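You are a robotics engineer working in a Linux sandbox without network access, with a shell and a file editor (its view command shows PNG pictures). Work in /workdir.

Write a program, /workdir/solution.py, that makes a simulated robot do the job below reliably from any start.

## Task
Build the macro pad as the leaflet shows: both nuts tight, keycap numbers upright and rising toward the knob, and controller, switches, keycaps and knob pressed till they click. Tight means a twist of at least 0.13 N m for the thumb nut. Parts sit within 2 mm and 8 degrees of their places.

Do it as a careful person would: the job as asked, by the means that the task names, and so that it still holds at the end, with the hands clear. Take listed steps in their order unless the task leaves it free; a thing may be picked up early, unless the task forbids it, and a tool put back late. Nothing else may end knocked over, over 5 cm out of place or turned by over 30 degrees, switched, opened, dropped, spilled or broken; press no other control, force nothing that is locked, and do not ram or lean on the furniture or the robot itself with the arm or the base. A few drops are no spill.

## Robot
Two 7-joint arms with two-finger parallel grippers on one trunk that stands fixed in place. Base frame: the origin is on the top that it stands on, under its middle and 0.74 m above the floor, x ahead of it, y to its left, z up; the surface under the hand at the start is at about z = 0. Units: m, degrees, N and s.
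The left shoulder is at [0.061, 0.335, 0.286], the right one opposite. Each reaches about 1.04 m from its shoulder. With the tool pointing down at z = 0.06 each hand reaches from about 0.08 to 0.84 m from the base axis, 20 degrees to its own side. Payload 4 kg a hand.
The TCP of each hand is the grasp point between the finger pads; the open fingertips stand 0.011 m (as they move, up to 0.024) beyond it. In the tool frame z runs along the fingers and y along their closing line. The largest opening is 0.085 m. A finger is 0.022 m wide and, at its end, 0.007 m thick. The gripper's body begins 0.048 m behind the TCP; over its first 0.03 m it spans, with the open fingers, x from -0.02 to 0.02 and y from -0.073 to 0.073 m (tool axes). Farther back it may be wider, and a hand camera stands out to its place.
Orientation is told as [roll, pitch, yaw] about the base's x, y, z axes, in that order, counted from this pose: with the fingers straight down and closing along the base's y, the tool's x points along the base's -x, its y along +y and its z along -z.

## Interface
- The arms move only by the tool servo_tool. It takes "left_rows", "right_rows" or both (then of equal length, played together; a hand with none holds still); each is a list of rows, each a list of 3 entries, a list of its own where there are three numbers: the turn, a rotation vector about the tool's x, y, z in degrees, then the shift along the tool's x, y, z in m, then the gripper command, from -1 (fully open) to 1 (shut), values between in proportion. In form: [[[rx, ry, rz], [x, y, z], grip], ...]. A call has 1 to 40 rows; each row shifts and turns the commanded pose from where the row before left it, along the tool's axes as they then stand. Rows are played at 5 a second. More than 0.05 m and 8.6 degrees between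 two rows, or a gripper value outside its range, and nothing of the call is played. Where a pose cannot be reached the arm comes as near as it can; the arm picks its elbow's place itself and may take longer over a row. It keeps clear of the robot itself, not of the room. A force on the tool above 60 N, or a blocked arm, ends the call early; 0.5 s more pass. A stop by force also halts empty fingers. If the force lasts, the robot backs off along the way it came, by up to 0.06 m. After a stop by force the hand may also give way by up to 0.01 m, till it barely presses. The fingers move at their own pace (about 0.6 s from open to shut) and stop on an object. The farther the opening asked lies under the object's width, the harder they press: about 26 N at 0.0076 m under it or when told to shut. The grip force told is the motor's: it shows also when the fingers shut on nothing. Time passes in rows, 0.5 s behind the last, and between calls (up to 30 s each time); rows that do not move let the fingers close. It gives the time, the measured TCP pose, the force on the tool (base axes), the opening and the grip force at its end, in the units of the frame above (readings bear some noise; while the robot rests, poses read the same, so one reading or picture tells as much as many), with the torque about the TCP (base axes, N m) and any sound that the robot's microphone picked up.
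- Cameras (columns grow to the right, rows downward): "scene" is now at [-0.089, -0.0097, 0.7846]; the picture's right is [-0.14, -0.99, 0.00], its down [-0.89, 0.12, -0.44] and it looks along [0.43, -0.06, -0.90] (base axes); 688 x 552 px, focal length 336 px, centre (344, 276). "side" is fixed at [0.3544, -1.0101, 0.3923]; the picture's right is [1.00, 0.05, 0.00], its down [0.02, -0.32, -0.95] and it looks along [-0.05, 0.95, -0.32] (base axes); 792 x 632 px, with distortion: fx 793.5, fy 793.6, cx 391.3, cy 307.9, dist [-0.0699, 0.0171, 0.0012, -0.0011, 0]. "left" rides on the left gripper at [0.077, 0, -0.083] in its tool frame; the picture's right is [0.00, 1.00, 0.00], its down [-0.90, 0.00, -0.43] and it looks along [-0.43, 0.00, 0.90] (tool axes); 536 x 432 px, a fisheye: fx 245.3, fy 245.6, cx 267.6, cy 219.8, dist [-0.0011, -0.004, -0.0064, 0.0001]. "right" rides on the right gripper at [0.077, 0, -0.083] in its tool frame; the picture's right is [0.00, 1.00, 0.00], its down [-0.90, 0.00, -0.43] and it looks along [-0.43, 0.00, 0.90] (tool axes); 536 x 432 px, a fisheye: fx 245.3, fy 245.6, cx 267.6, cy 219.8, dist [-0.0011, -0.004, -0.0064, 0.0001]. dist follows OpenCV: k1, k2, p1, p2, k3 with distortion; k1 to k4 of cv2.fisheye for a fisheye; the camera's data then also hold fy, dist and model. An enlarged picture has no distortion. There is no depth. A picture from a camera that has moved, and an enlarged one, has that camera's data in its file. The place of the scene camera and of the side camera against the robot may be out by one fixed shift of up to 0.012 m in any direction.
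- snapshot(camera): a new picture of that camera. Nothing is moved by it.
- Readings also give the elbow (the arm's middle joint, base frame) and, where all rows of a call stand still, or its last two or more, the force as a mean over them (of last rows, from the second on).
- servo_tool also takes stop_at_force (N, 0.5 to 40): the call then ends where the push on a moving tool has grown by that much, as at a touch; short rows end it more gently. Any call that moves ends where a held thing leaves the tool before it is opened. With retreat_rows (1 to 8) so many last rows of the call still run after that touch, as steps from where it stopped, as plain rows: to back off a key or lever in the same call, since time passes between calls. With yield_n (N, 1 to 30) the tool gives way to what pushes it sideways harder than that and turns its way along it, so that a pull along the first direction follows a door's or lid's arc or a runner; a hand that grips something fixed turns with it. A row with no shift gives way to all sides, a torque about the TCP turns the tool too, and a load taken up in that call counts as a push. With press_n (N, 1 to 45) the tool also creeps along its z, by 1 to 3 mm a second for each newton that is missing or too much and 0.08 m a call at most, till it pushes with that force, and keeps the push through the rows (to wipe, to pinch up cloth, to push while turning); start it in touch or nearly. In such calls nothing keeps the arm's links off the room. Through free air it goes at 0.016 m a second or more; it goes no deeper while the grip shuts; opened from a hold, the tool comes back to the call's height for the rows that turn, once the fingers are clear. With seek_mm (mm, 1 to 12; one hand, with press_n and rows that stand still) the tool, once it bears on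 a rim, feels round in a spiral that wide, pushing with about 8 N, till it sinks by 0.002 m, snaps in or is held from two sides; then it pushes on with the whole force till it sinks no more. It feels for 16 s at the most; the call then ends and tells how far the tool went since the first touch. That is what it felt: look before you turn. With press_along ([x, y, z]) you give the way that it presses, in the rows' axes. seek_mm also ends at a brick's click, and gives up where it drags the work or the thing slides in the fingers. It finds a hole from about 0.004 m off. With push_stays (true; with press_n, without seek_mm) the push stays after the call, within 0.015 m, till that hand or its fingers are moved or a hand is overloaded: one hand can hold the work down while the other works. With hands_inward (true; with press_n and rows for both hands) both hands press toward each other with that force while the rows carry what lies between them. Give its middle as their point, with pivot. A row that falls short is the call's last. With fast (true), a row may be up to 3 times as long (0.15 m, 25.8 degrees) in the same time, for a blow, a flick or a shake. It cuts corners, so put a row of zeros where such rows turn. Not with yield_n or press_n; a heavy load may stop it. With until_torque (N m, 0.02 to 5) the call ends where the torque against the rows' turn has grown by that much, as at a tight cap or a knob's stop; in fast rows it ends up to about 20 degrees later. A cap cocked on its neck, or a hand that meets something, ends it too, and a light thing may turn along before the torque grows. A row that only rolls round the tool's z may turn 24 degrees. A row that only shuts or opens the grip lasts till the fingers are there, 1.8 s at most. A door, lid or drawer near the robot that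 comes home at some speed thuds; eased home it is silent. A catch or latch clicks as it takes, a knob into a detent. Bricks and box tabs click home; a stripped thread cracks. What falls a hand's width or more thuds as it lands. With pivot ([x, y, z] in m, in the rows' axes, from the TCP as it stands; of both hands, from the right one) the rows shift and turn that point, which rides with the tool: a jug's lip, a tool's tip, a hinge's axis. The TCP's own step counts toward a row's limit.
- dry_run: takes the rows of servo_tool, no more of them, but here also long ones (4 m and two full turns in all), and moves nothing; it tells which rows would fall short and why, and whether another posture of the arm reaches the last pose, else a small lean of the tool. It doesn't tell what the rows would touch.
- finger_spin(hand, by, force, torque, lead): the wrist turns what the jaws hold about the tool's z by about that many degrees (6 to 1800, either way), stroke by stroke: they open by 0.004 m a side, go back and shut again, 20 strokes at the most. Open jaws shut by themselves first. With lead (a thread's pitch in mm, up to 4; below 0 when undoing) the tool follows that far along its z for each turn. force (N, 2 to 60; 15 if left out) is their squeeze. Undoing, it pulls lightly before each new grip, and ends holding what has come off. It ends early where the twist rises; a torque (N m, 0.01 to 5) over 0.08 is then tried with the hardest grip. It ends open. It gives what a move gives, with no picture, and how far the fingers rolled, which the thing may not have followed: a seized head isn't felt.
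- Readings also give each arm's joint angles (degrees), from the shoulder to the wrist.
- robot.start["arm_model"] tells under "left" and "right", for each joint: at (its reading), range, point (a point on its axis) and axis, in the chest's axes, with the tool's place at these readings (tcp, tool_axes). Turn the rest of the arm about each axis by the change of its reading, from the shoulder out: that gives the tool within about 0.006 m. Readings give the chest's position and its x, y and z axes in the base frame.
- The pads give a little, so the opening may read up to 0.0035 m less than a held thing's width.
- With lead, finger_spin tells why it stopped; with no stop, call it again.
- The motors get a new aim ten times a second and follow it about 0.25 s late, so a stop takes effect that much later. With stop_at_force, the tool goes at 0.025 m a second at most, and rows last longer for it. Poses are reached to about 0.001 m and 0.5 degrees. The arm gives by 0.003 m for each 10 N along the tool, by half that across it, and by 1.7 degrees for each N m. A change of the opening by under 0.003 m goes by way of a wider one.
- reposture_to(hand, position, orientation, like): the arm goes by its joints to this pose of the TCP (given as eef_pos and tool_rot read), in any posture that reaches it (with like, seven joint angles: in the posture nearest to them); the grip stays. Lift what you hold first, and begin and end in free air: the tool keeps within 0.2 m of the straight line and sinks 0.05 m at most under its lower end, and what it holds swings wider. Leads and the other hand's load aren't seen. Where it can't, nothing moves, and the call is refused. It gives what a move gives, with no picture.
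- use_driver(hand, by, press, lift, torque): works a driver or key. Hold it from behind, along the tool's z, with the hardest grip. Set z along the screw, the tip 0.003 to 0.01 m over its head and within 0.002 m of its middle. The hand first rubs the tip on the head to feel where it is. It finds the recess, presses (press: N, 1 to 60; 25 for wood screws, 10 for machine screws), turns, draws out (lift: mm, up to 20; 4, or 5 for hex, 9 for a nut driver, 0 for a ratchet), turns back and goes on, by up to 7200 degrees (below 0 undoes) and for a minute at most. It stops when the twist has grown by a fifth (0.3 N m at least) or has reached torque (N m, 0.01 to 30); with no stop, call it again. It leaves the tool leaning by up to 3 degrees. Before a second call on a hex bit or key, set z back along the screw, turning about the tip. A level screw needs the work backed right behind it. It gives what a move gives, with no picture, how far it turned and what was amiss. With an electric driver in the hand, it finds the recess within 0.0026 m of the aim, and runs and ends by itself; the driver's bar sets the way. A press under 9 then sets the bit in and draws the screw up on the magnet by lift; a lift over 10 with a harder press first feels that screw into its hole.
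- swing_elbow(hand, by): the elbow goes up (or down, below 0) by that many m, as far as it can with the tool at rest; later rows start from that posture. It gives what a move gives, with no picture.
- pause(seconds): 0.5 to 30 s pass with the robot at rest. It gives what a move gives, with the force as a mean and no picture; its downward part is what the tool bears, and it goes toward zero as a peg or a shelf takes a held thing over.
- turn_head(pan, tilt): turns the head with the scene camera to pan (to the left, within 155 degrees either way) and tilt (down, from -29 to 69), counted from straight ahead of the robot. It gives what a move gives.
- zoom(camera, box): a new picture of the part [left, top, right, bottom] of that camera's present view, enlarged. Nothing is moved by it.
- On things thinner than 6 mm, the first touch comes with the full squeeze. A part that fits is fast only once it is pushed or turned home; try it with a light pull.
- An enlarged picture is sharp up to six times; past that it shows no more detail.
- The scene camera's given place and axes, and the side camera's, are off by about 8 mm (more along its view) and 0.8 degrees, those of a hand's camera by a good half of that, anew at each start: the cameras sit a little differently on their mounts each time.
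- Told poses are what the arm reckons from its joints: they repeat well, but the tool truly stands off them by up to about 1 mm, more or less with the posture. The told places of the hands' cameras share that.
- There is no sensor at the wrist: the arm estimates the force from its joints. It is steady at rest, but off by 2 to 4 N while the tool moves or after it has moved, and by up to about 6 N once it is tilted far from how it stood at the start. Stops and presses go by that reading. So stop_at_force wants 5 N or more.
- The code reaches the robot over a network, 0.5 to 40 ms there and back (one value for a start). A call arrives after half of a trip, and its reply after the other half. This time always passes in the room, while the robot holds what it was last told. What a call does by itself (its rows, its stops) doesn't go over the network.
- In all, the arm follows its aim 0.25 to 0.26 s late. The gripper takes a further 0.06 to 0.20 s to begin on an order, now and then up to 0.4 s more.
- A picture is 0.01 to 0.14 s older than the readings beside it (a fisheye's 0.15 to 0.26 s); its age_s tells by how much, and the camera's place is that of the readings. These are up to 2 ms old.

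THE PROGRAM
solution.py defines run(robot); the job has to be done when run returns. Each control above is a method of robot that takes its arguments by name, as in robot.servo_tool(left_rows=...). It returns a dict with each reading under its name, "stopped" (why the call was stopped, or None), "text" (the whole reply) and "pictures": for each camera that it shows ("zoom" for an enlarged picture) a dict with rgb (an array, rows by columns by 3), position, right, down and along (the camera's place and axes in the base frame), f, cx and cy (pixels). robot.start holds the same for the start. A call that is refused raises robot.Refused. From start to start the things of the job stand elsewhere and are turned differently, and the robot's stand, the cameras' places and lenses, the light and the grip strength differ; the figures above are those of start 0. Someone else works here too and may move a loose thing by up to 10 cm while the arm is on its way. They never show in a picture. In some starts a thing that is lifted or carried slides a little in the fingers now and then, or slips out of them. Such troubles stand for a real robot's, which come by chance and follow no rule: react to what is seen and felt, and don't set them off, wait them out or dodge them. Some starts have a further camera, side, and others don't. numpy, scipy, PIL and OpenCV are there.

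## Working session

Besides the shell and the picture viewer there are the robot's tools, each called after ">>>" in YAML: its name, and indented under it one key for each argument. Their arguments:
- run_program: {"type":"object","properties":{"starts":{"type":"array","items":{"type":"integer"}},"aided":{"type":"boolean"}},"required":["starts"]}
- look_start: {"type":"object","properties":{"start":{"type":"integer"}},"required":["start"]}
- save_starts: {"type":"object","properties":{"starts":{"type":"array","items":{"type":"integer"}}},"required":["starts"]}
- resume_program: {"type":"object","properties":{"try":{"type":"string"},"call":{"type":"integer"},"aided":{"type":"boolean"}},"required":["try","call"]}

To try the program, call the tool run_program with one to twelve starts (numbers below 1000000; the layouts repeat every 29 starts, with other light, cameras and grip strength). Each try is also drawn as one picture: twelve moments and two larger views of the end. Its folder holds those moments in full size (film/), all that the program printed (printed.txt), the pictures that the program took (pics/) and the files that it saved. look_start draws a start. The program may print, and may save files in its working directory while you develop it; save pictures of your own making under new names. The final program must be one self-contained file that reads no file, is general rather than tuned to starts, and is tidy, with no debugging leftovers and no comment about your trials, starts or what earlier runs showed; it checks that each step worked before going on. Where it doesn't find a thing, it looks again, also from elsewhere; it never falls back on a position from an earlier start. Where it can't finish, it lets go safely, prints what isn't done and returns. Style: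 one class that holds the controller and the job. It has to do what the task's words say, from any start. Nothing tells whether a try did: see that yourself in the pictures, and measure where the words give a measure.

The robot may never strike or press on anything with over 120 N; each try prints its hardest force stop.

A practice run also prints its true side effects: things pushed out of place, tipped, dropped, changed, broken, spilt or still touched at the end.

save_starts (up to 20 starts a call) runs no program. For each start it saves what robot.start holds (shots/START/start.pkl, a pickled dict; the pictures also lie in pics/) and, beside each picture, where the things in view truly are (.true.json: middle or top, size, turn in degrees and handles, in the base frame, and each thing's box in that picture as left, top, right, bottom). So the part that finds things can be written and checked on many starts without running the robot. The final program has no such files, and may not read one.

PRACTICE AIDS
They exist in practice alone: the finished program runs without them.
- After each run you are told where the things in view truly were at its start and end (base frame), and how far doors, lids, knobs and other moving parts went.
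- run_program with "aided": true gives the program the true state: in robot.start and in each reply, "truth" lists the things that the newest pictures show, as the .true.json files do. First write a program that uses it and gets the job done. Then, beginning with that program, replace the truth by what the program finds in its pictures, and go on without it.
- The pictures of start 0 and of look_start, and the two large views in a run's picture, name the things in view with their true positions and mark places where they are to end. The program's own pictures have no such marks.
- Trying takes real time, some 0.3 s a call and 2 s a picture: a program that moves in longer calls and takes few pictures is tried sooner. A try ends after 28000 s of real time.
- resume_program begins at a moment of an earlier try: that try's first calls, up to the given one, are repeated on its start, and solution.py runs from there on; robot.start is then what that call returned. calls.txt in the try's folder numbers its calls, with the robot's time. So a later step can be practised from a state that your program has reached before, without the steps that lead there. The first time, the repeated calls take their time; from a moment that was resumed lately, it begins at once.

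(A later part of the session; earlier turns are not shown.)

```bash
cd /workdir && cat src/p3a_vision.py src/p3b_find.py
```

```text
# ---------------------------------------------------------------- pictures and model fitting

def make_view(picture, pose=None):
    """A pinhole picture with its camera pose (x right, y down, z along) and a smoothed copy."""
    if pose is None:
        pose = camera_pose(picture)
    rgb = np.ascontiguousarray(picture["rgb"][:, :, :3])
    tone = cv2.GaussianBlur(rgb.astype(np.float32), (0, 0), 0.9)
    return Record(rgb=rgb, tone=tone, pose=pose, f=picture["f"], covers=[],
                  centre=np.array([picture["cx"], picture["cy"]]) - 0.5, size=np.array(rgb.shape[1::-1]))


def camera_pose(picture):
    axes = np.array([picture["right"], picture["down"], picture["along"]], float).T
    return frame(Rotation.from_matrix(axes).as_matrix(), picture["position"])


def project(view, points):
    seen = apply(inverse(view.pose), points)
    return seen[..., :2] / np.maximum(seen[..., 2:], 1e-3) * view.f + view.centre


def on_level(view, pixels, z):
    """Where the pixels' rays meet the level plane at height z."""
    flat = (np.asarray(pixels, float) - view.centre) / view.f
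    rays = np.concatenate([flat, np.ones_like(flat[..., :1])], -1) @ view.pose[:3, :3].T
    return view.pose[:3, 3] + rays * (z - view.pose[2, 3]) / np.minimum(rays[..., 2:], -0.05)


def sample(image, pixels):
    pixels = pixels.astype(np.float32)
    return cv2.remap(image, pixels[..., 0], pixels[..., 1], cv2.INTER_LINEAR, borderMode=cv2.BORDER_REPLICATE)


def visible_edges(model, pose, view, most=700):
    """The edge points that the view should show: their indices, pixels and normals in the picture."""
    eye = apply(inverse(pose), view.pose[:3, 3])
    sight = unit(eye - model.points)
    first, second = np.sum(sight * model.first, 1), np.sum(sight * model.second, 1)
    shown = np.where(model.rounded, first * second < 0, np.maximum(first, second) > 0.03)
    pixels = project(view, apply(pose, model.points))
    shown &= ((pixels > 4) & (pixels < view.size - 5)).all(1) & (np.abs(np.sum(sight * model.along, 1)) < 0.97)
    index = np.flatnonzero(shown)
    index = index[np.linspace(0, len(index) - 1, min(len(index), most)).astype(int)]
    index = index[~hidden(model, model.points[index], eye)]
    for cover, place in view.covers:
        back = inverse(place)
        index = index[~hidden(cover, apply(back @ pose, model.points[index]), apply(back, view.pose[:3, 3]))]
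    ahead = project(view, apply(pose, model.points[index] + 0.1 * MM * model.along[index]))
    along = unit(ahead - pixels[index])
    return index, pixels[index], np.c_[-along[:, 1], along[:, 0]]


def nearest_edges(view, pixels, normals, reach):
    """For each point the offset along its normal to the likeliest edge in the picture, and its clearness."""
    steps = np.arange(-int(2.5 * reach) - 3, int(2.5 * reach) + 4)
    line = pixels[:, None] + steps[None, :, None] * normals[:, None]
    side = 1.5 * np.c_[normals[:, 1], -normals[:, 0]][:, None]
    profile = sum(sample(view.tone, line + k * side) for k in (-1, 0, 1)) / 3
    slope = np.linalg.norm(profile[:, 2:] - profile[:, :-2], axis=2) / 2
    before, peak, after = slope[:, :-2], slope[:, 1:-1], slope[:, 2:]
    offset = steps[2:-2] + np.clip((after - before) / (2 * np.maximum(2 * peak - before - after, 1e-6)), -0.5, 0.5)
    faint = 0.045 * (profile[:, 2:-2].mean(2) + 25)
    clear = np.where((peak >= before) & (peak > after), peak ** 2 / (peak ** 2 + faint ** 2), 0.0)
    best = np.argmax(clear * np.exp(-0.5 * (offset / reach) ** 2), axis=1)
    rows = np.arange(len(pixels))
    return offset[rows, best], clear[rows, best]


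def edge_terms(model, pose, view, reach, most=700):
    """Offsets to the picture's edges, their weights, and how they change with a step of the pose."""
    index, pixels, normals = visible_edges(model, pose, view, most)
    if not len(index):
        return np.zeros(0), np.zeros(0), np.zeros((0, 6)), np.zeros((0, 3))
    offset, clear = nearest_edges(view, pixels, normals, reach)
    points = apply(pose, model.points[index])
    seen = apply(inverse(view.pose), points)
    slope = np.c_[normals, -np.sum(normals * seen[:, :2], 1) / seen[:, 2]] * view.f / seen[:, 2:]
    slope = slope @ view.pose[:3, :3].T
    weight = clear * np.exp(-0.5 * (offset / reach) ** 2)
    return offset, weight, np.c_[slope, np.cross(points - pose[:3, 3], slope)], points


def fit(model, pose, views, leeway, reaches=(8, 5, 3, 2, 1.3), axes=np.eye(3)):
    """Pulls the model onto the views' edges. `leeway` is how far off it may be: along the axes (mm) and about them."""
    prior, spread = pose, np.r_[np.multiply(leeway[:3], MM), np.radians(leeway[3:])]
    scaled = np.kron(np.eye(2), axes) / spread
    stiffness = scaled @ scaled.T
    for reach in reaches:
        for _ in range(4):
            matrix, pull = stiffness.copy(), stiffness @ difference(prior, pose)
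            for view in views:
                offset, weight, slopes, _ = edge_terms(model, pose, view, reach)
                weight = weight / (4 * reach ** 2)
                matrix += slopes.T @ (slopes * weight[:, None])
                pull += slopes.T @ (offset * weight)
            step = np.linalg.solve(matrix, pull)
            pose = moved(pose, step)
            if np.abs(step[:3]).max() < 0.01 * MM * reach and np.abs(step[3:]).max() < 0.0005 * reach:
                break
    return pose


def match(model, pose, views, reach=1.5, most=700):
    """The share of the model's visible edges that the views bear out."""
    weights = np.concatenate([edge_terms(model, pose, view, reach, most)[1] for view in views])
    return float(weights.sum() / max(len(weights), 40))


def support(model, pose, views):
    """How strongly the views speak for a pose, to compare poses: edges that show count for it, missing ones against."""
    return float(sum(np.sum(edge_terms(model, pose, view, 1.5, 3000)[1] - 0.3) for view in views))


def coarser(view, factor):
    """The view with so many times fewer pixels to a side."""
    tone = cv2.resize(view.tone, None, fx=1 / factor, fy=1 / factor, interpolation=cv2.INTER_AREA)
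    return Record(tone=tone, pose=view.pose, f=view.f / factor, covers=view.covers,
                  centre=(view.centre + 0.5) / factor - 0.5, size=np.array(tone.shape[1::-1]))


def search(model, starts, views, leeway, factor, axes=np.eye(3), most=20):
    """Fits the model from the likeliest of many starts, first in coarser views, and gives the best pose."""
    rough = [coarser(view, factor) for view in views]
    starts = sorted(starts, key=lambda start: -match(model, start, rough, 3, 150))[:most]
    poses = [fit(model, start, rough, leeway, (5, 3, 2, 1.3), axes) for start in starts]
    poses = sorted(poses, key=lambda pose: -match(model, pose, rough))[:most // 4]
    poses = [fit(model, pose, views, leeway, (5, 3, 2, 1.3), axes) for pose in poses]
    return max(poses, key=lambda pose: support(model, pose, views))



# ---------------------------------------------------------------- finding parts by colour
# A tint is log(red / green), log(green / blue) and a little of log(green), less that of the table's wood.

TINTS = {"wood": (0, 0, 0), "brown": (0.11, 0.12, -0.08), "grey": (-0.16, -0.27, 0.04), "dark": (-0.19, -0.3, -0.14),
         "red": (0.66, -0.08, -0.12), "orange": (0.4, 0.4, -0.06), "yellow": (0.05, 0.74, -0.02),
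         "green": (-0.76, 0.13, -0.04), "blue": (-0.42, -0.68, -0.08), "purple": (0.15, -0.7, -0.09)}
LEVELS = (0, 0.01, 0.022)  # the heights at which a small part may lie: on the table, on a tray, on the pad


def add_tints(view):
    logs = np.log(view.tone + 5)
    tint = np.dstack([logs[..., 0] - logs[..., 1], logs[..., 1] - logs[..., 2], 0.18 * logs[..., 1]])
    few = np.ascontiguousarray(tint[::4, ::4])
    woody = (np.abs(few[..., :2] - (0.2, 0.35)) < (0.17, 0.24)).all(2)
    wood = np.zeros_like(few) + (np.median(few[woody], 0) if woody.any() else np.float32([0.15, 0.28, 0.8]))
    for limit, blur in ((0.14, 20), (0.1, 12), (0.07, 8)):
        near = (np.linalg.norm((few - wood)[..., :2], axis=2) < limit).astype(np.float32)
        total = cv2.GaussianBlur(few * near[..., None], (0, 0), blur) + 0.01 * wood
        wood = total / (cv2.GaussianBlur(near, (0, 0), blur)[..., None] + 0.01)
    view.tint = tint - cv2.resize(wood, tuple(view.size))
    view.sharpness = cv2.dilate(np.hypot(*np.gradient(logs[..., 1])), np.ones((5, 5), np.uint8))
    return view


def unlike(tint, colour):
    """From 0 where the tint is that of the colour to 1 where it is quite another."""
    wanted = np.float32(TINTS[colour])
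    return np.minimum(np.linalg.norm(tint - wanted, axis=-1) / (0.22 + 0.5 * np.linalg.norm(wanted[:2])), 1)


def gain(tint, colour):
    """How much better the colour explains the tint than the bare table does."""
    return np.minimum(unlike(tint, "wood"), unlike(tint, "brown")) - unlike(tint, colour)


def ground_plan(view, level, cell):
    """The view's tints as from straight above, on a grid of places, and which of these the view shows."""
    seen = on_level(view, np.array([(0, 0), (0, 1), (1, 0), (1, 1)]) * view.size, level)
    low, high = (np.clip(bound, TABLE_LOW, TABLE_HIGH) for bound in (seen.min(0)[:2], seen.max(0)[:2]))
    x, y = np.meshgrid(*(np.arange(a, b + 2 * cell, cell) for a, b in zip(low, high)), indexing="ij")
    places = np.dstack([x, y, np.full_like(x, level)])
    pixels = project(view, places)
    return Record(places=places, tint=sample(view.tint, pixels), shown=((pixels > 0) & (pixels < view.size - 1)).all(2))


def spots(part, view):
    """Places with a patch of the part's colours and size, each with a score and a heading, the best first."""
    cell = 3 * MM if part.long else 1.5 * MM
    plan = ground_plan(view, 0.01, cell)
    gains = np.max([gain(plan.tint, colour) for colour in part.colours], axis=0) * plan.shown
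    gains = np.maximum(gains, 0).astype(np.float32)
    half = np.abs(part.model.corners[:, :2]).max(0) if part.long else np.full(2, np.sqrt(part.area) / 2 * MM)
    steps = np.arange(-int(1.1 * half[0] / cell) - 8, int(1.1 * half[0] / cell) + 9) * cell
    grid = np.stack(np.meshgrid(steps, steps, indexing="ij"), -1)
    headings, scores = range(0, 180, 3) if part.long else [0], []
    for by in headings:
        beyond = (np.abs(grid @ turn("z", by)[:2, :2]) - half).max(2)
        inner, border = beyond < -1 * MM, (beyond > 3.5 * MM) & (beyond < 10 * MM)
        kernel = inner / inner.sum() - border / border.sum()
        scores.append(cv2.filter2D(gains, -1, kernel.astype(np.float32), borderType=cv2.BORDER_CONSTANT))
    best, which = np.max(scores, 0), np.argmax(scores, 0)
    best *= cv2.erode(np.uint8(plan.shown), np.ones((19, 19), np.uint8), borderValue=0)
    peaks = (best == cv2.dilate(best, np.ones((15, 15), np.uint8))) & (best > 0.13)
    found = [Record(place=plan.places[i, j], score=float(best[i, j]), heading=headings[which[i, j]])
             for i, j in zip(*np.nonzero(peaks))]
    return sorted(found, key=lambda spot: -spot.score)


def window(view, point, half, count):
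    """A square part of the view round a point, `half` m to each side, with its gain for each colour."""
    scale = count / 2 / (half * view.f / apply(inverse(view.pose), point)[2])
    corner = project(view, point) - count / 2 / scale
    tint = cv2.warpAffine(view.tint, np.c_[scale * np.eye(2), -scale * corner], (count, count))
    return Record(pose=view.pose, f=view.f * scale, centre=(view.centre - corner) * scale, count=count,
                  gains=[gain(tint, colour) for colour in TINTS])


def paint(model, pose, view, shape):
    """The number of the colour that the model would show at each pixel; -1 where it has none."""
    canvas = np.full(shape, -1, np.int32)
    eye = apply(inverse(pose), view.pose[:3, 3])
    for piece in sorted((p for p in model.pieces if p.colour), key=lambda p: -abs(p.corners[:, 2].mean() - eye[2])):
        outline = cv2.convexHull(np.int32(8 * project(view, apply(pose, piece.corners))))
        cv2.fillConvexPoly(canvas, outline, list(TINTS).index(piece.colour), cv2.LINE_8, 3)
    return canvas


def colour_fit(part, pose, patch, margin):
    """The pose, slid by up to `margin` pixels to where the part's colours fit the window best, and how well."""
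    inner = Record(pose=patch.pose, f=patch.f, centre=patch.centre - margin)
    canvas = paint(part.model, pose, inner, (patch.count - 2 * margin,) * 2)
    scores = np.zeros((2 * margin + 1,) * 2, np.float32)
    for number in np.unique(canvas[canvas >= 0]):
        scores += cv2.matchTemplate(patch.gains[number], np.float32(canvas == number), cv2.TM_CCORR)
    _, total, _, at = cv2.minMaxLoc(scores)
    middle = apply(pose, part.middle)
    slid = on_level(patch, project(patch, middle) + at - margin, middle[2])
    return Record(pose=shift(*(slid - middle)) @ pose, total=total, share=total / max(np.sum(canvas >= 0), 1))


def recognise(part, spot, wide, close):
    """The part's pose at the spot, from a wide and a close view, and how well the edges bear it out."""
    room = (0.025 if part.long else 0.012)
    patch = window(wide, spot.place, part.radius + room, 200 if part.long else 80)
    margin = int(patch.count / 2 * 0.7 * room / (part.radius + room))
    guesses = []
    for resting in part.restings:
        level = abs(resting[2, 2]) > 0.99
        for by in (0, 180) if part.long else np.arange(0, part.likeness if level else 360, 15):
            pose = raised(turn("z", spot.heading + by) @ resting, 0.008 * part.long)
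            middle = apply(pose, part.middle)
            place = on_level(wide, project(wide, spot.place), middle[2])
            guesses.append(colour_fit(part, shift(*(place - middle)) @ pose, patch, margin))
    guesses.sort(key=lambda guess: -guess.total)
    results = []
    for guess, level in itertools.product(guesses[:8], (0, 0.015) if part.long else LEVELS):
        sight = close.pose[:3, 3] - guess.pose[:3, 3]
        pose = shift(*sight * level / sight[2]) @ guess.pose
        if part.long:
            starts = [pose @ shift(x * MM) @ turn("x", by) for x in range(-12, 13, 4) for by in (0, -15, 15)]
            starts.append(fit(part.model, pose, [close], (20, 20, 10, 10, 10, 10), (14, 8, 5)))
            pose = search(part.model, starts, [close], (10, 10, 8, 8, 8, 8), 2, most=8)
        else:
            pose = fit(part.model, pose, [close], (5, 5, 2, 4, 4, 15), (14, 8, 5, 3, 2, 1.3))
        colours, lowest = colour_fit(part, pose, patch, 1), apply(pose, part.model.corners)[:, 2].min()
        afloat = 0 if part.long else min(20 * abs(lowest), 0.08) + 40 * max(-lowest - 3 * MM, 0)
        results.append(Record(pose=pose, colours=colours.share, patch=patch, support=support(part.model, pose, [close]),
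                              score=colours.total / max(guesses[0].total, 1) - afloat))
    strongest = max(1, *(result.support for result in results))
    best = max(results, key=lambda result: result.score + 0.6 * result.support / strongest)
    best.edges = match(part.model, best.pose, [close])
    sight, lowest = close.pose[:3, 3] - best.pose[:3, 3], apply(best.pose, part.model.corners)[:, 2].min()
    best.pose = shift(*sight * max(-lowest, 0) / sight[2]) @ best.pose
    return best


def read_legend(pose, view):
    """The keycap's pose turned so that its x runs along the writing, and by how much that way wins."""
    steps = np.arange(-5.9, 6, 0.2)
    x, y = np.meshgrid(steps, steps)
    top = np.dstack([x, y, np.full_like(x, 11.7)]) * MM
    letter = (x > -4.35) & (y > -2.43) & (y < 3.24) & ((x < -3.1) | (x < -0.15) & ((y > 2.25) | (abs(y - 0.08) < 0.46)))
    letter = cv2.GaussianBlur(np.float32(letter), (0, 0), 1)[12:50, 4:31]
    scores = []
    for by in range(0, 360, 90):
        face = sample(view.tone, project(view, apply(pose @ turn("z", by), top)))
        ink = np.linalg.norm(face - np.median(face, axis=(0, 1)), axis=2).astype(np.float32)
        scores.append(cv2.matchTemplate(ink[8:54, :35], letter, cv2.TM_CCOEFF_NORMED).max())
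    return pose @ turn("z", 90 * np.argmax(scores)), float(np.diff(np.sort(scores))[-1])


def measure_room(view):
    """Walls, the leaflet and other tall things, as solids, from a view of the whole table."""
    plan = ground_plan(view, 0, 4 * MM)
    x, y = plan.places[..., 0], plan.places[..., 1]
    wood = cv2.morphologyEx(np.uint8((unlike(plan.tint, "wood") < 0.55) & plan.shown), cv2.MORPH_OPEN, np.ones((3, 3)))
    lefts, backs = np.where(wood, y, 0).max(1), np.where(wood, x, 0).max(0)
    left, back = np.percentile(lefts[lefts > 0], 60), np.percentile(backs[backs > 0], 70)
    tall = (wood == 0) & (x > 0.42) & (x < back - 0.02) & (y < left - 0.02) & plan.shown
    tall = cv2.morphologyEx(np.uint8(tall), cv2.MORPH_OPEN, np.ones((22, 22)), borderValue=0)
    count, numbers = cv2.connectedComponents(tall)
    lean = turn("z", -90) @ turn("x", 60)
    sheet = edge_model(placed([solid(None, oblong(213, 152, at=(0, 152)), -2, 0, edges="t")], lean), 4)
    wedge = solid(None, oblong(90, 213, at=(90, 0)), 0, 263, oblong(14, 213, at=(166, 0)))
    solids = [block(-1, 2, left, left + 1, 2), block(back - 0.02, back + 1, -2, 2, 2)]
    for number in range(1, count):
        patch = numbers == number
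        front = patch & (x < x[patch].min() + 0.07)
        starts = [shift(x[patch].min() + ahead, (y[front].min() + y[front].max()) / 2) for ahead in (0, 0.025, 0.05)]
        poses = [fit(sheet, start, [view], (30, 30, 1, 0.3, 0.3, 10), (12, 8, 5, 3, 2, 1.3)) for start in starts]
        pose = max(poses, key=lambda pose: match(sheet, pose, [view]))
        if match(sheet, pose, [view]) > 0.7:
            solids += placed([wedge], pose)
        else:
            solids.append(block(x[patch].min(), back, y[patch].min(), y[patch].max(), 0.3))
    return solids
```

```bash
cd /workdir && cat src/p6b_look.py src/p6c_carry.py
```

```text
    # ------------------------------------------------------------ looking

    def look(self, hand, point, zoom):
        """An enlarged picture from the hand's camera, centred on a point."""
        if not self.at_rest:
            self.call("pause", seconds=0.5)
            self.at_rest = True
        tool, lens = self.tool(hand), self.lenses[hand]
        x, y, z = apply(inverse(tool @ CAMERA @ self.mount[hand]), point)
        size = np.array(lens["rgb"].shape[1::-1])
        half = size / 2 / zoom
        middle = (lens["cx"], lens["cy"]) + lens["f"] * np.arctan2(np.hypot(x, y), z) * unit(np.array([x, y]))
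        middle = np.clip(middle, half, size - half)
        box = np.round(np.r_[middle - half, middle + half]).astype(int).tolist()
        picture = self.call("zoom", camera=hand, box=box)["pictures"]["zoom"]
        view = make_view(picture, camera_pose(picture) @ self.mount[hand])
        view.covers = [(fingers_shape(self.width(hand)), tool)]
        return view

    def calibrate(self, hand):
        """Finds where the hand's camera truly sits, from how it sees the finger pads."""
        self.set_opening(hand, 0.028)
        for _ in range(3):
            self.mount[hand] = np.eye(4)
            view = self.look(hand, apply(self.tool(hand), [0, 0, 0.004]), 3.2)
            view.covers, view.pose = [], inverse(self.tool(hand)) @ view.pose
            pads = pads_shape(self.width(hand))
            offsets = itertools.product(np.arange(-9, 9.1, 1), np.arange(-9, 9.1, 1), (-8, 0, 8))
            starts = [shift(*CAMERA[:3, :3] @ offset * MM) for offset in offsets]
            starts.sort(key=lambda start: -match(pads, start, [view], 5, 120))
            poses = [fit(pads, start, [view], (4, 4, 4, 0.4, 0.4, 0.4), (6, 4, 2, 1.3)) for start in starts[:25]]
            pose = max(poses, key=lambda pose: match(pads, pose, [view]))
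            dev.show(f"pads_{hand}", view, [(pads, pose)], match(pads, pose, [view]), difference(pose, np.eye(4))[:3] / MM)  #dev
            if match(pads, pose, [view]) > 0.6:
                self.mount[hand] = inverse(view.pose) @ inverse(pose) @ view.pose
                return
            self.glide(hand, self.aim[hand] @ turn("z", -20))
        raise RuntimeError(f"the {hand} camera does not make out the fingers")

    def survey(self):
        """Looks over the table with the head's camera; the first time, it also measures the room."""
        for hand in HANDS:
            self.park(hand)
        self.call("turn_head", pan=0, tilt=66)
        self.call("pause", seconds=0.5)
        whole = add_tints(make_view(self.call("snapshot", camera="scene")["pictures"]["scene"]))
        if not self.surveys:
            self.furniture = measure_room(whole)
            self.update_room()
        self.surveys = [whole]
        for x, y in itertools.product((0.14, 0.46), (-0.42, 0, 0.42)):
            corners = project(whole, [(x + a * 0.18, y + b * 0.24, 0) for a in (-1, 1) for b in (-1, 1)])
            box = np.clip(np.r_[corners.min(0), corners.max(0)], 0, np.tile(whole.size, 2)).round().astype(int)
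            picture = self.call("zoom", camera="scene", box=box.tolist())["pictures"]["zoom"]
            self.surveys.append(add_tints(make_view(picture)))
        for view in self.surveys:
            view.pose = self.scene_error @ view.pose

    def credit(self, part, place, view):
        """From 1 down to 0, how far to believe a sighting: not where the robot, the room or the pad may be the cause."""
        ray = np.linspace(place, view.pose[:3, 3], 60)
        if place[0] < -0.08 or any(gaps(model, apply(inverse(pose), ray)).min() < 0.005 for model, pose in view.covers):
            return 0.0
        credit = np.interp(gaps(self.room, ray[:40]).min(), (-0.02, -0.015, 0.004), (0, 0.6, 1))
        if self.pad is not None and not part.long and gaps(PAD_BULK, apply(inverse(self.pad), ray[:3])).min() < 0.008:
            credit *= 0.5
        return credit

    def sightings(self, part, views, least):
        """Spots in the views where the part may lie, the likeliest first."""
        known = [apply(self.pad @ seat, other.middle) for other, seat in self.fitted if not (other.long or part.long)]
        known += [place for name, place in self.visited if name == part.name]
        found, result = [(spot, view) for view in views for spot in spots(part, view) if spot.score > least], []
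        for spot, view in found:
            spot.score *= self.credit(part, spot.place, view)
        for spot, _ in sorted(found, key=lambda pair: -pair[0].score):
            apart = 0.03 if part.long else 0.013
            if spot.score > 0 and all(np.linalg.norm((spot.place - place)[:2]) > apart for place in known):
                known.append(spot.place)
                result.append(spot)
        return result

    def hover(self, place, height, hands):
        """Brings a camera over a place, at about that height, and tells whose it is."""
        options = []
        for hand, yaw, lean, off in itertools.product(hands, range(0, 360, 30), (0, 20, -20), (10, 35)):
            tool = upright_tool((0, 0, 0), yaw, lean)
            sight = apply(tool @ turn("y", -off), UP)
            tool = shift(*(place - sight * height - apply(tool, CAMERA[:3, 3]))) @ tool
            column = self.column(hand, tool, self.width(hand), 0, self.held[hand])
            if column is not None:
                cost = self.effort(column) + 0.01 * (abs(lean) + abs(off - lean - 10)) + 1.5 * hands.index(hand)
                options.append((cost, column))
        for _, column in sorted(options, key=lambda option: option[0])[:3]:
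            if self.enter(column):
                return column.hand
        return None

    def hands_for(self, *places):
        """Both hands, first the one that reaches the places more easily."""
        def trouble(hand):
            spans = [np.linalg.norm((place - shoulder(hand))[:2]) for place in places]
            return sum(max(0.27 - span, 0) + 2 * max(span - 0.68, 0) + 0.02 * span for span in spans) \
                + 0.01 * self.is_parked(hand)
        return sorted(HANDS, key=trouble)

    def inspect(self, part, place, hands):
        """Looks for the part at a place, and round it; gives its pose and the wide view, or None."""
        hand = self.hover(place, 0.33 if part.long else 0.2, hands)
        if hand is None:
            return None
        wide = add_tints(self.look(hand, place, 2))
        options = self.sightings(part, [wide], 0.25)
        options.sort(key=lambda spot: 4 * np.linalg.norm(spot.place - place) - spot.score)
        for spot in options[:3]:
            if np.linalg.norm(spot.place - place) > 0.14:
                continue
            close = wide if part.long else self.look(hand, spot.place, 6)
            found = recognise(part, spot, wide, close)
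            dev.show(part.name, close, [(part.model, found.pose)], found.edges, found.colours, spot.score, dev.pp(found.pose))  #dev
            rivals = [colour_fit(cap, found.pose, found.patch, 1).share for cap in self.kit.caps if part.legend]
            dev.note("rivals", rivals) if rivals else None  #dev
            if found.edges > part.clear and found.colours >= max([0.25, *rivals]):
                found.view, found.hand, found.read = wide, hand, False
                if part.legend and tilt(found.pose) < 45:
                    found.pose, lead = read_legend(found.pose, close)
                    dev.note("legend", lead, dev.pp(found.pose))  #dev
                    found.read = lead > 0.1
                return found
            self.visited.append((part.name, spot.place))
        return None

    def find(self, part, near=None, seat=None):
        """Finds the part: near where it last was, where the pictures show its colour, then from place to place."""
        def try_at(place):
            found = self.inspect(part, place, self.hands_for(place, place if seat is None else seat[:3, 3]))
            self.visited += [] if found else [(part.name, place)]
            return found

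        def try_sightings(views, least, most):
            for _ in range(most):
                options = self.sightings(part, views, least)
                if not options:
                    return None
                found = try_at(options[0].place)
                if found:
                    return found
            return None

        self.visited = []
        found = near is not None and try_at(np.r_[near[:2], 0.01])
        found = found or try_sightings(self.surveys[:1] if part.long else self.surveys[1:], 0.35, 3)
        if not found:
            self.survey()
            self.visited = [(name, place) for name, place in self.visited if near is None]
            found = try_sightings(self.surveys[:1] if part.long else self.surveys[1:], 0.35, 3)
        for x, y in () if found else SEARCH_PLACES:
            place = np.array([x, y, 0.01])
            hand = self.hover(place, 0.34, self.hands_for(place))
            found = hand and try_sightings([add_tints(self.look(hand, place, 2))], 0.28, 2)
            if found:
                break
        if not found:
            raise RuntimeError(f"the {part.name} is nowhere to be seen")
        return found

    # ------------------------------------------------------------ planning

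    def known_column(self, memo, hand, bottom, opening, rise, load=None):
        """As `column`, but tool poses that differ by only a few mm share one answer."""
        key = (hand, load is None, *np.round(bottom[:3, :3].ravel() * 30), *np.round(bottom[:3, 3] / 0.012))
        if key not in memo:
            memo[key] = self.column(hand, bottom, opening, rise, load)
        return memo[key]

    def seating(self, hand, load, seat, memo=None, after=None):
        """The best way to bring a held part to its seat: the column, the part's turn, and where to let go."""
        part, best, fingers = load.part, None, fingertips(load.width + 4 * MM)
        heights = np.arange(max(part.slack[0], 0), part.slack[1] + 0.1 * MM, 0.5 * MM)
        for by in [0] if part.legend else np.arange(0, 360, part.likeness):
            tool = seat @ turn("z", by) @ inverse(load.pose)
            if tilt(tool) < (176 if part is self.kit.nut else 130):
                continue
            arguments = hand, self.pad @ tool, load.width, part.entry + 0.009, load
            column = self.column(*arguments) if memo is None else self.known_column(memo, *arguments)
            if column is None:
                continue
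            cost = column.cost + 0.002 * np.abs(column.joints - (self.joints(hand) if after is None else after)).max()
            if best is not None and cost >= best.cost:
                continue
            for height in heights:
                gap = gaps(self.assembly, apply(raised(tool, height), fingers)).min() / MM
                if gap > 0.7:
                    break
            beside = gaps(self.assembly, apply(raised(tool, height + 1.5 * MM), fingers)).min() / MM
            cost += 0.3 * max(1.5 - beside, 0) + 2 * max(0.5 - gap, 0)
            if gap > (0 if memo is not None else -1.5) and (best is None or cost < best.cost):
                best = Record(column=column, target=seat @ turn("z", by), height=height, cost=cost)
        return best

    def plan_grasp(self, part, found, holds, seat):
        """The best grip on a part; with a seat, one from which it can be set in without being put down."""
        options = list(grasps(part, found.pose, holds(part, found.pose), seat is not None))
        if part is self.kit.nut and seat is not None:
            options = [grasp for grasp in options if abs(grasp.slant) < 1 and grasp.offset < 1]
        firmest = max((grasp.cover for grasp in options), default=1)
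        for grasp in options:
            grasp.opening = grasp.width + (0.014 if grasp.width > 0.04 else 0.009)
            grasp.load = Record(part=part, pose=inverse(grasp.tool) @ found.pose, width=grasp.width, waist=grasp.waist,
                                clear=found.edges)
            grasp.cost += 2 * (1 - grasp.cover / firmest) * (not part.long) + 0.03 * grasp.offset
            grasp.cost += 0.005 * abs(grasp.lean) + 0.02 * max(-grasp.lean, 0)
            grasp.cost += 4 * crowding(part, found.pose, grasp.tool, grasp.opening, found.view)
            if seat is None:
                grasp.cost += 0.06 * putting_leans(grasp.load)[0][0]
            else:
                grasp.cost += 0.02 * abs(grasp.slant) + 0.02 * max(-grasp.slant, 0)
            for tool in self.failed_grasps:
                if distance(grasp.tool, tool) < 0.03 and abs(grasp.tool[:3, 1] @ tool[:3, 1]) > 0.95:
                    grasp.cost += 0.8 + (angle(grasp.tool, tool) < 12)
        memo, best = {}, None
        for grasp in sorted(options, key=lambda grasp: grasp.cost):
            if best is not None and grasp.cost + 0.1 > best.cost:
                break
            gap = gaps(self.assembly, apply(inverse(self.pad) @ grasp.tool, fingertips(grasp.opening))).min()
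            for hand in HANDS:
                column = self.known_column(memo, hand, grasp.tool, grasp.opening, 0.025)
                if column is None:
                    continue
                cost = grasp.cost + self.effort(column) + 0.4 * (hand != found.hand) + 3 * (gap < 0.5 * MM)
                if best is not None and cost >= best.cost:
                    continue
                way = Record(cost=0) if seat is None else self.seating(hand, grasp.load, seat, memo, column.joints)
                if way is not None and (best is None or cost + way.cost < best.cost):
                    exact = self.column(hand, grasp.tool, grasp.opening, 0.025)
                    best = Record(grasp=grasp, column=exact, seat=seat, cost=cost + way.cost) if exact else best
        return best

    def plan_pick(self, part, found, seat):
        """How to take a part: straight to its seat if that goes well, else so as to lay it down more handily first."""
        ways = [(0, part, square_holds, seat)] if found.read or not part.legend else []
        if part is self.kit.board:
            ways += [(3, self.kit.board_end, square_holds, None), (4, part, square_holds, None)]
        else:
            ways += [(3, part, square_holds, None)] + [(4.5, part, skewed_holds, None)] * (not part.long)
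        best = None
        for handicap, handled, holds, goal in ways:
            plan = (best is None or best.cost > handicap) and self.plan_grasp(handled, found, holds, goal)
            if plan and (best is None or plan.cost + handicap < best.cost):
                best, plan.cost = plan, plan.cost + handicap
        if best is None:
            raise RuntimeError(f"the {part.name} lies where the fingers cannot get at it")
        return best

    # ------------------------------------------------------------ picking up and putting down

    def holds(self, hand):
        return self.held[hand] is not None

    def look_at_held(self, hand):
        load = self.held[hand]
        pose, part = self.tool(hand) @ load.pose, load.part
        if part.long:
            return [self.look(hand, apply(self.tool(hand), (x, 0, 0.02)), 3) for x in (0.085, 0)]
        return [self.look(hand, apply(pose, part.middle), 6)]

    def measure_held(self, hand, views=None):
        """Measures the held part anew, for it may have slid or swung between the pads; tells whether it could."""
        if not self.holds(hand):
            return False
        load, views = self.held[hand], views or self.look_at_held(hand)
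        part, tool = load.part, self.tool(hand)
        leeway = (5, 1, 4, 4, 6, 1) if part.long else (3, 0.6, 3, 5, 10, 2)
        pivot = shift(*apply(load.pose, load.waist))
        rocked = [turn("x", by) @ inverse(pivot) @ load.pose for by in {0, part.taper, -part.taper}]
        near = np.multiply(leeway, (0.4, 1, 0.2, 0.5, 0.4, 1))
        if self.fitted and tool[2, 3] < 0.07:
            for view in views:
                view.covers = [view.covers[0], (self.assembly, self.pad)]
        best = max((fit(part.model, tool @ pivot @ pose, views, near, (12, 8, 5, 3, 2, 1.3), tool[:3, :3])
                    for pose in rocked), key=lambda pose: support(part.model, pose, views))
        if match(part.model, best, views) < max(0.55, 0.85 * load.clear):
            slides, swings = (range(-24, 25, 4), range(-33, 34, 3)) if part.long else (range(-8, 9, 2), range(-48, 49, 12))
            starts = [tool @ shift(x * MM, 0, z * MM) @ pivot @ turn("y", by) @ pose
                      for x, by, z, pose in itertools.product(slides, swings, (-3, 0, 3, 6), rocked)]
            other = search(part.model, starts, views, leeway, 4, tool[:3, :3])
            if support(part.model, other, views) > 1.15 * max(support(part.model, best, views), 5):
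                best = other
        clear = match(part.model, best, views)
        change = difference(inverse(tool) @ best, load.pose)  #dev
        dev.show("held", views[0], [(part.model, best)], clear, change[:3] / MM, np.degrees(change[3:]), self.width(hand))  #dev
        if clear > 0.85 * part.clear:
            load.pose, load.clear = inverse(tool) @ best, clear
        return clear > 0.85 * part.clear

    def look_again(self, hand, part, found):
        """The part's pose as seen from just above it; None if it is no longer there."""
        view = self.look(hand, apply(found.pose, part.middle), 2.2 if part.long else 6)
        if part.long:
            pose = fit(part.model, found.pose, [view], (3, 3, 3, 2, 2, 2))
        else:
            starts = [shift(*np.multiply(step, 2 * MM)) @ found.pose
                      for step in itertools.product(range(-2, 3), range(-2, 3), range(-1, 2))]
            pose = search(part.model, starts, [view], (2, 2, 1, 1, 1, 3), 4)
        dev.show("close", view, [(part.model, pose)], match(part.model, pose, [view]), dev.pp(pose))  #dev
        return pose if match(part.model, pose, [view]) > 0.85 * part.clear else None

    def pick_up(self, found, plan):
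        """Takes a second, close look at the part, grips it and lifts it; tells whether it is in the hand."""
        grasp, column, load = plan.grasp, plan.column, plan.grasp.load
        hand, part = column.hand, load.part
        dev.note("grasp", hand, "seat" if plan.seat is not None else "move", grasp.kind, round(grasp.offset), grasp.cover, grasp.cost, plan.cost, column.gap, np.round(column.joints))  #dev
        if not self.enter(column):
            self.failed_grasps.append(grasp.tool)
            return False
        self.opening[hand] = grasp.opening
        self.glide(hand, column.near, 0.08)
        pose = self.look_again(hand, part, found)
        if pose is None:
            self.leave(hand, 0)
            return False
        centre = apply(inverse(found.pose), apply(grasp.tool, [0, 0, finger_reach(grasp.width)]))
        turned = np.degrees(difference(pose, found.pose)[5])
        goal = shift(*apply(pose, centre)) @ turn("z", turned) @ shift(*-apply(found.pose, centre)) @ grasp.tool
        self.nudge(hand, raised(goal, 0.012))
        stopped = self.glide(hand, goal, 0.012, stop_at_force=6)
        short = self.tool(hand)[2, 3] - goal[2, 3]
        dev.note("down", stopped, difference(self.tool(hand), goal)[:3] / MM, self.reading[f"{hand}_wrist_force"])  #dev
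        if not stopped or short < max(part.band[1] - part.lowest - 2.5 * MM, 2 * MM):
            self.set_opening(hand, 0)
            dev.note("shut", self.width(hand), self.reading[f"{hand}_grasp_force"], self.reading[f"{hand}_wrist_force"])  #dev
            if self.width(hand) > (0.55 * grasp.width if part.long else 4 * MM):
                load.pose = inverse(self.tool(hand)) @ pose
                load.pose[1, 3] -= apply(load.pose, load.waist)[1]
                self.held[hand] = load
                self.glide(hand, raised(self.aim[hand], 0.012), 0.04)
            else:
                self.set_opening(hand, grasp.opening)
        if not self.holds(hand):
            self.failed_grasps.append(grasp.tool)
        self.leave(hand, 0.013 if self.holds(hand) else 0.025)
        self.measure_held(hand)
        dev.drop(self, hand)  #dev
        return self.holds(hand)

    def let_go(self, hand):
        if self.holds(hand):
            self.held[hand] = None
            self.set_opening(hand, self.width(hand) + 6 * MM)

    def resting_places(self, hand):
        """Columns by which the held part may be laid on a free stretch of the table, as upright as can be.

        The board, when held by an end, is rather laid across the base, where its edges can be gripped.
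        """
        load = self.held[hand]
        part, plan = load.part, ground_plan(self.surveys[0], 0, 4 * MM)
        smooth = sample(self.surveys[0].sharpness, project(self.surveys[0], plan.places)) < 0.08
        bare = np.uint8((unlike(plan.tint, "wood") < 0.5) & smooth & plan.shown)
        bare[gaps(PAD_BULK, apply(inverse(self.pad), plan.places.reshape(-1, 3))).reshape(bare.shape) < 0.01] = 0
        room = cv2.distanceTransform(bare, cv2.DIST_L2, 3) * 4 * MM

        def room_under(tool):
            cells = (apply(tool @ load.pose, part.model.points[::7]) - plan.places[0, 0])[:, :2] / (4 * MM)
            return room[tuple(np.clip(cells.astype(int), 0, np.array(room.shape) - 1).T)]

        def handiest(tools):
            columns = [self.column(hand, tool, load.width + 0.01, 0.025 + 0.01 * part.long, load) for tool in tools]
            return sorted(filter(None, columns),
                          key=lambda column: self.effort(column) + 8 * np.mean(room_under(column.bottom) < 0.006))[:1]

        if part is self.kit.board_end:
            yield from handiest(self.pad @ seat @ turn("z", by) @ inverse(load.pose)
                                for seat in part.seats for by in (90, -90))
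        places, spaces = plan.places[::5, ::5][room[::5, ::5] > 0.025], room[::5, ::5][room[::5, ::5] > 0.025]
        places = places[np.argsort(np.linalg.norm(places - (0.33, 0, 0), axis=1) - 3 * np.minimum(spaces, 0.06))]
        ends = np.vstack([apply(load.pose, part.model.corners), fingertips(load.width)])
        for (_, lean), place in itertools.product(putting_leans(load)[:30:3], places[:150]):
            tools = [upright_tool(place, yaw, lean) for yaw in range(0, 360, 30)]
            tools = [raised(tool, 0.3 * MM - apply(tool, ends)[:, 2].min()) for tool in tools]
            yield from handiest(tool for tool in tools if room_under(tool).min() > 0.012)

    def put_down(self, hand):
        """Lays the held part down; tells where it then is."""
        load = self.held[hand]
        for column in itertools.islice(self.resting_places(hand), 6):
            arrived = self.enter(column)
            if not self.holds(hand):
                return self.lost_at
            if arrived:
                self.glide(hand, column.near, 0.08)
                self.glide(hand, raised(column.bottom, -1 * MM), 0.015, stop_at_force=6)
                self.let_go(hand)
                self.leave(hand)
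                return apply(column.bottom @ load.pose, load.part.middle)
        raise RuntimeError(f"there is no free place to put the {load.part.name} down")
```

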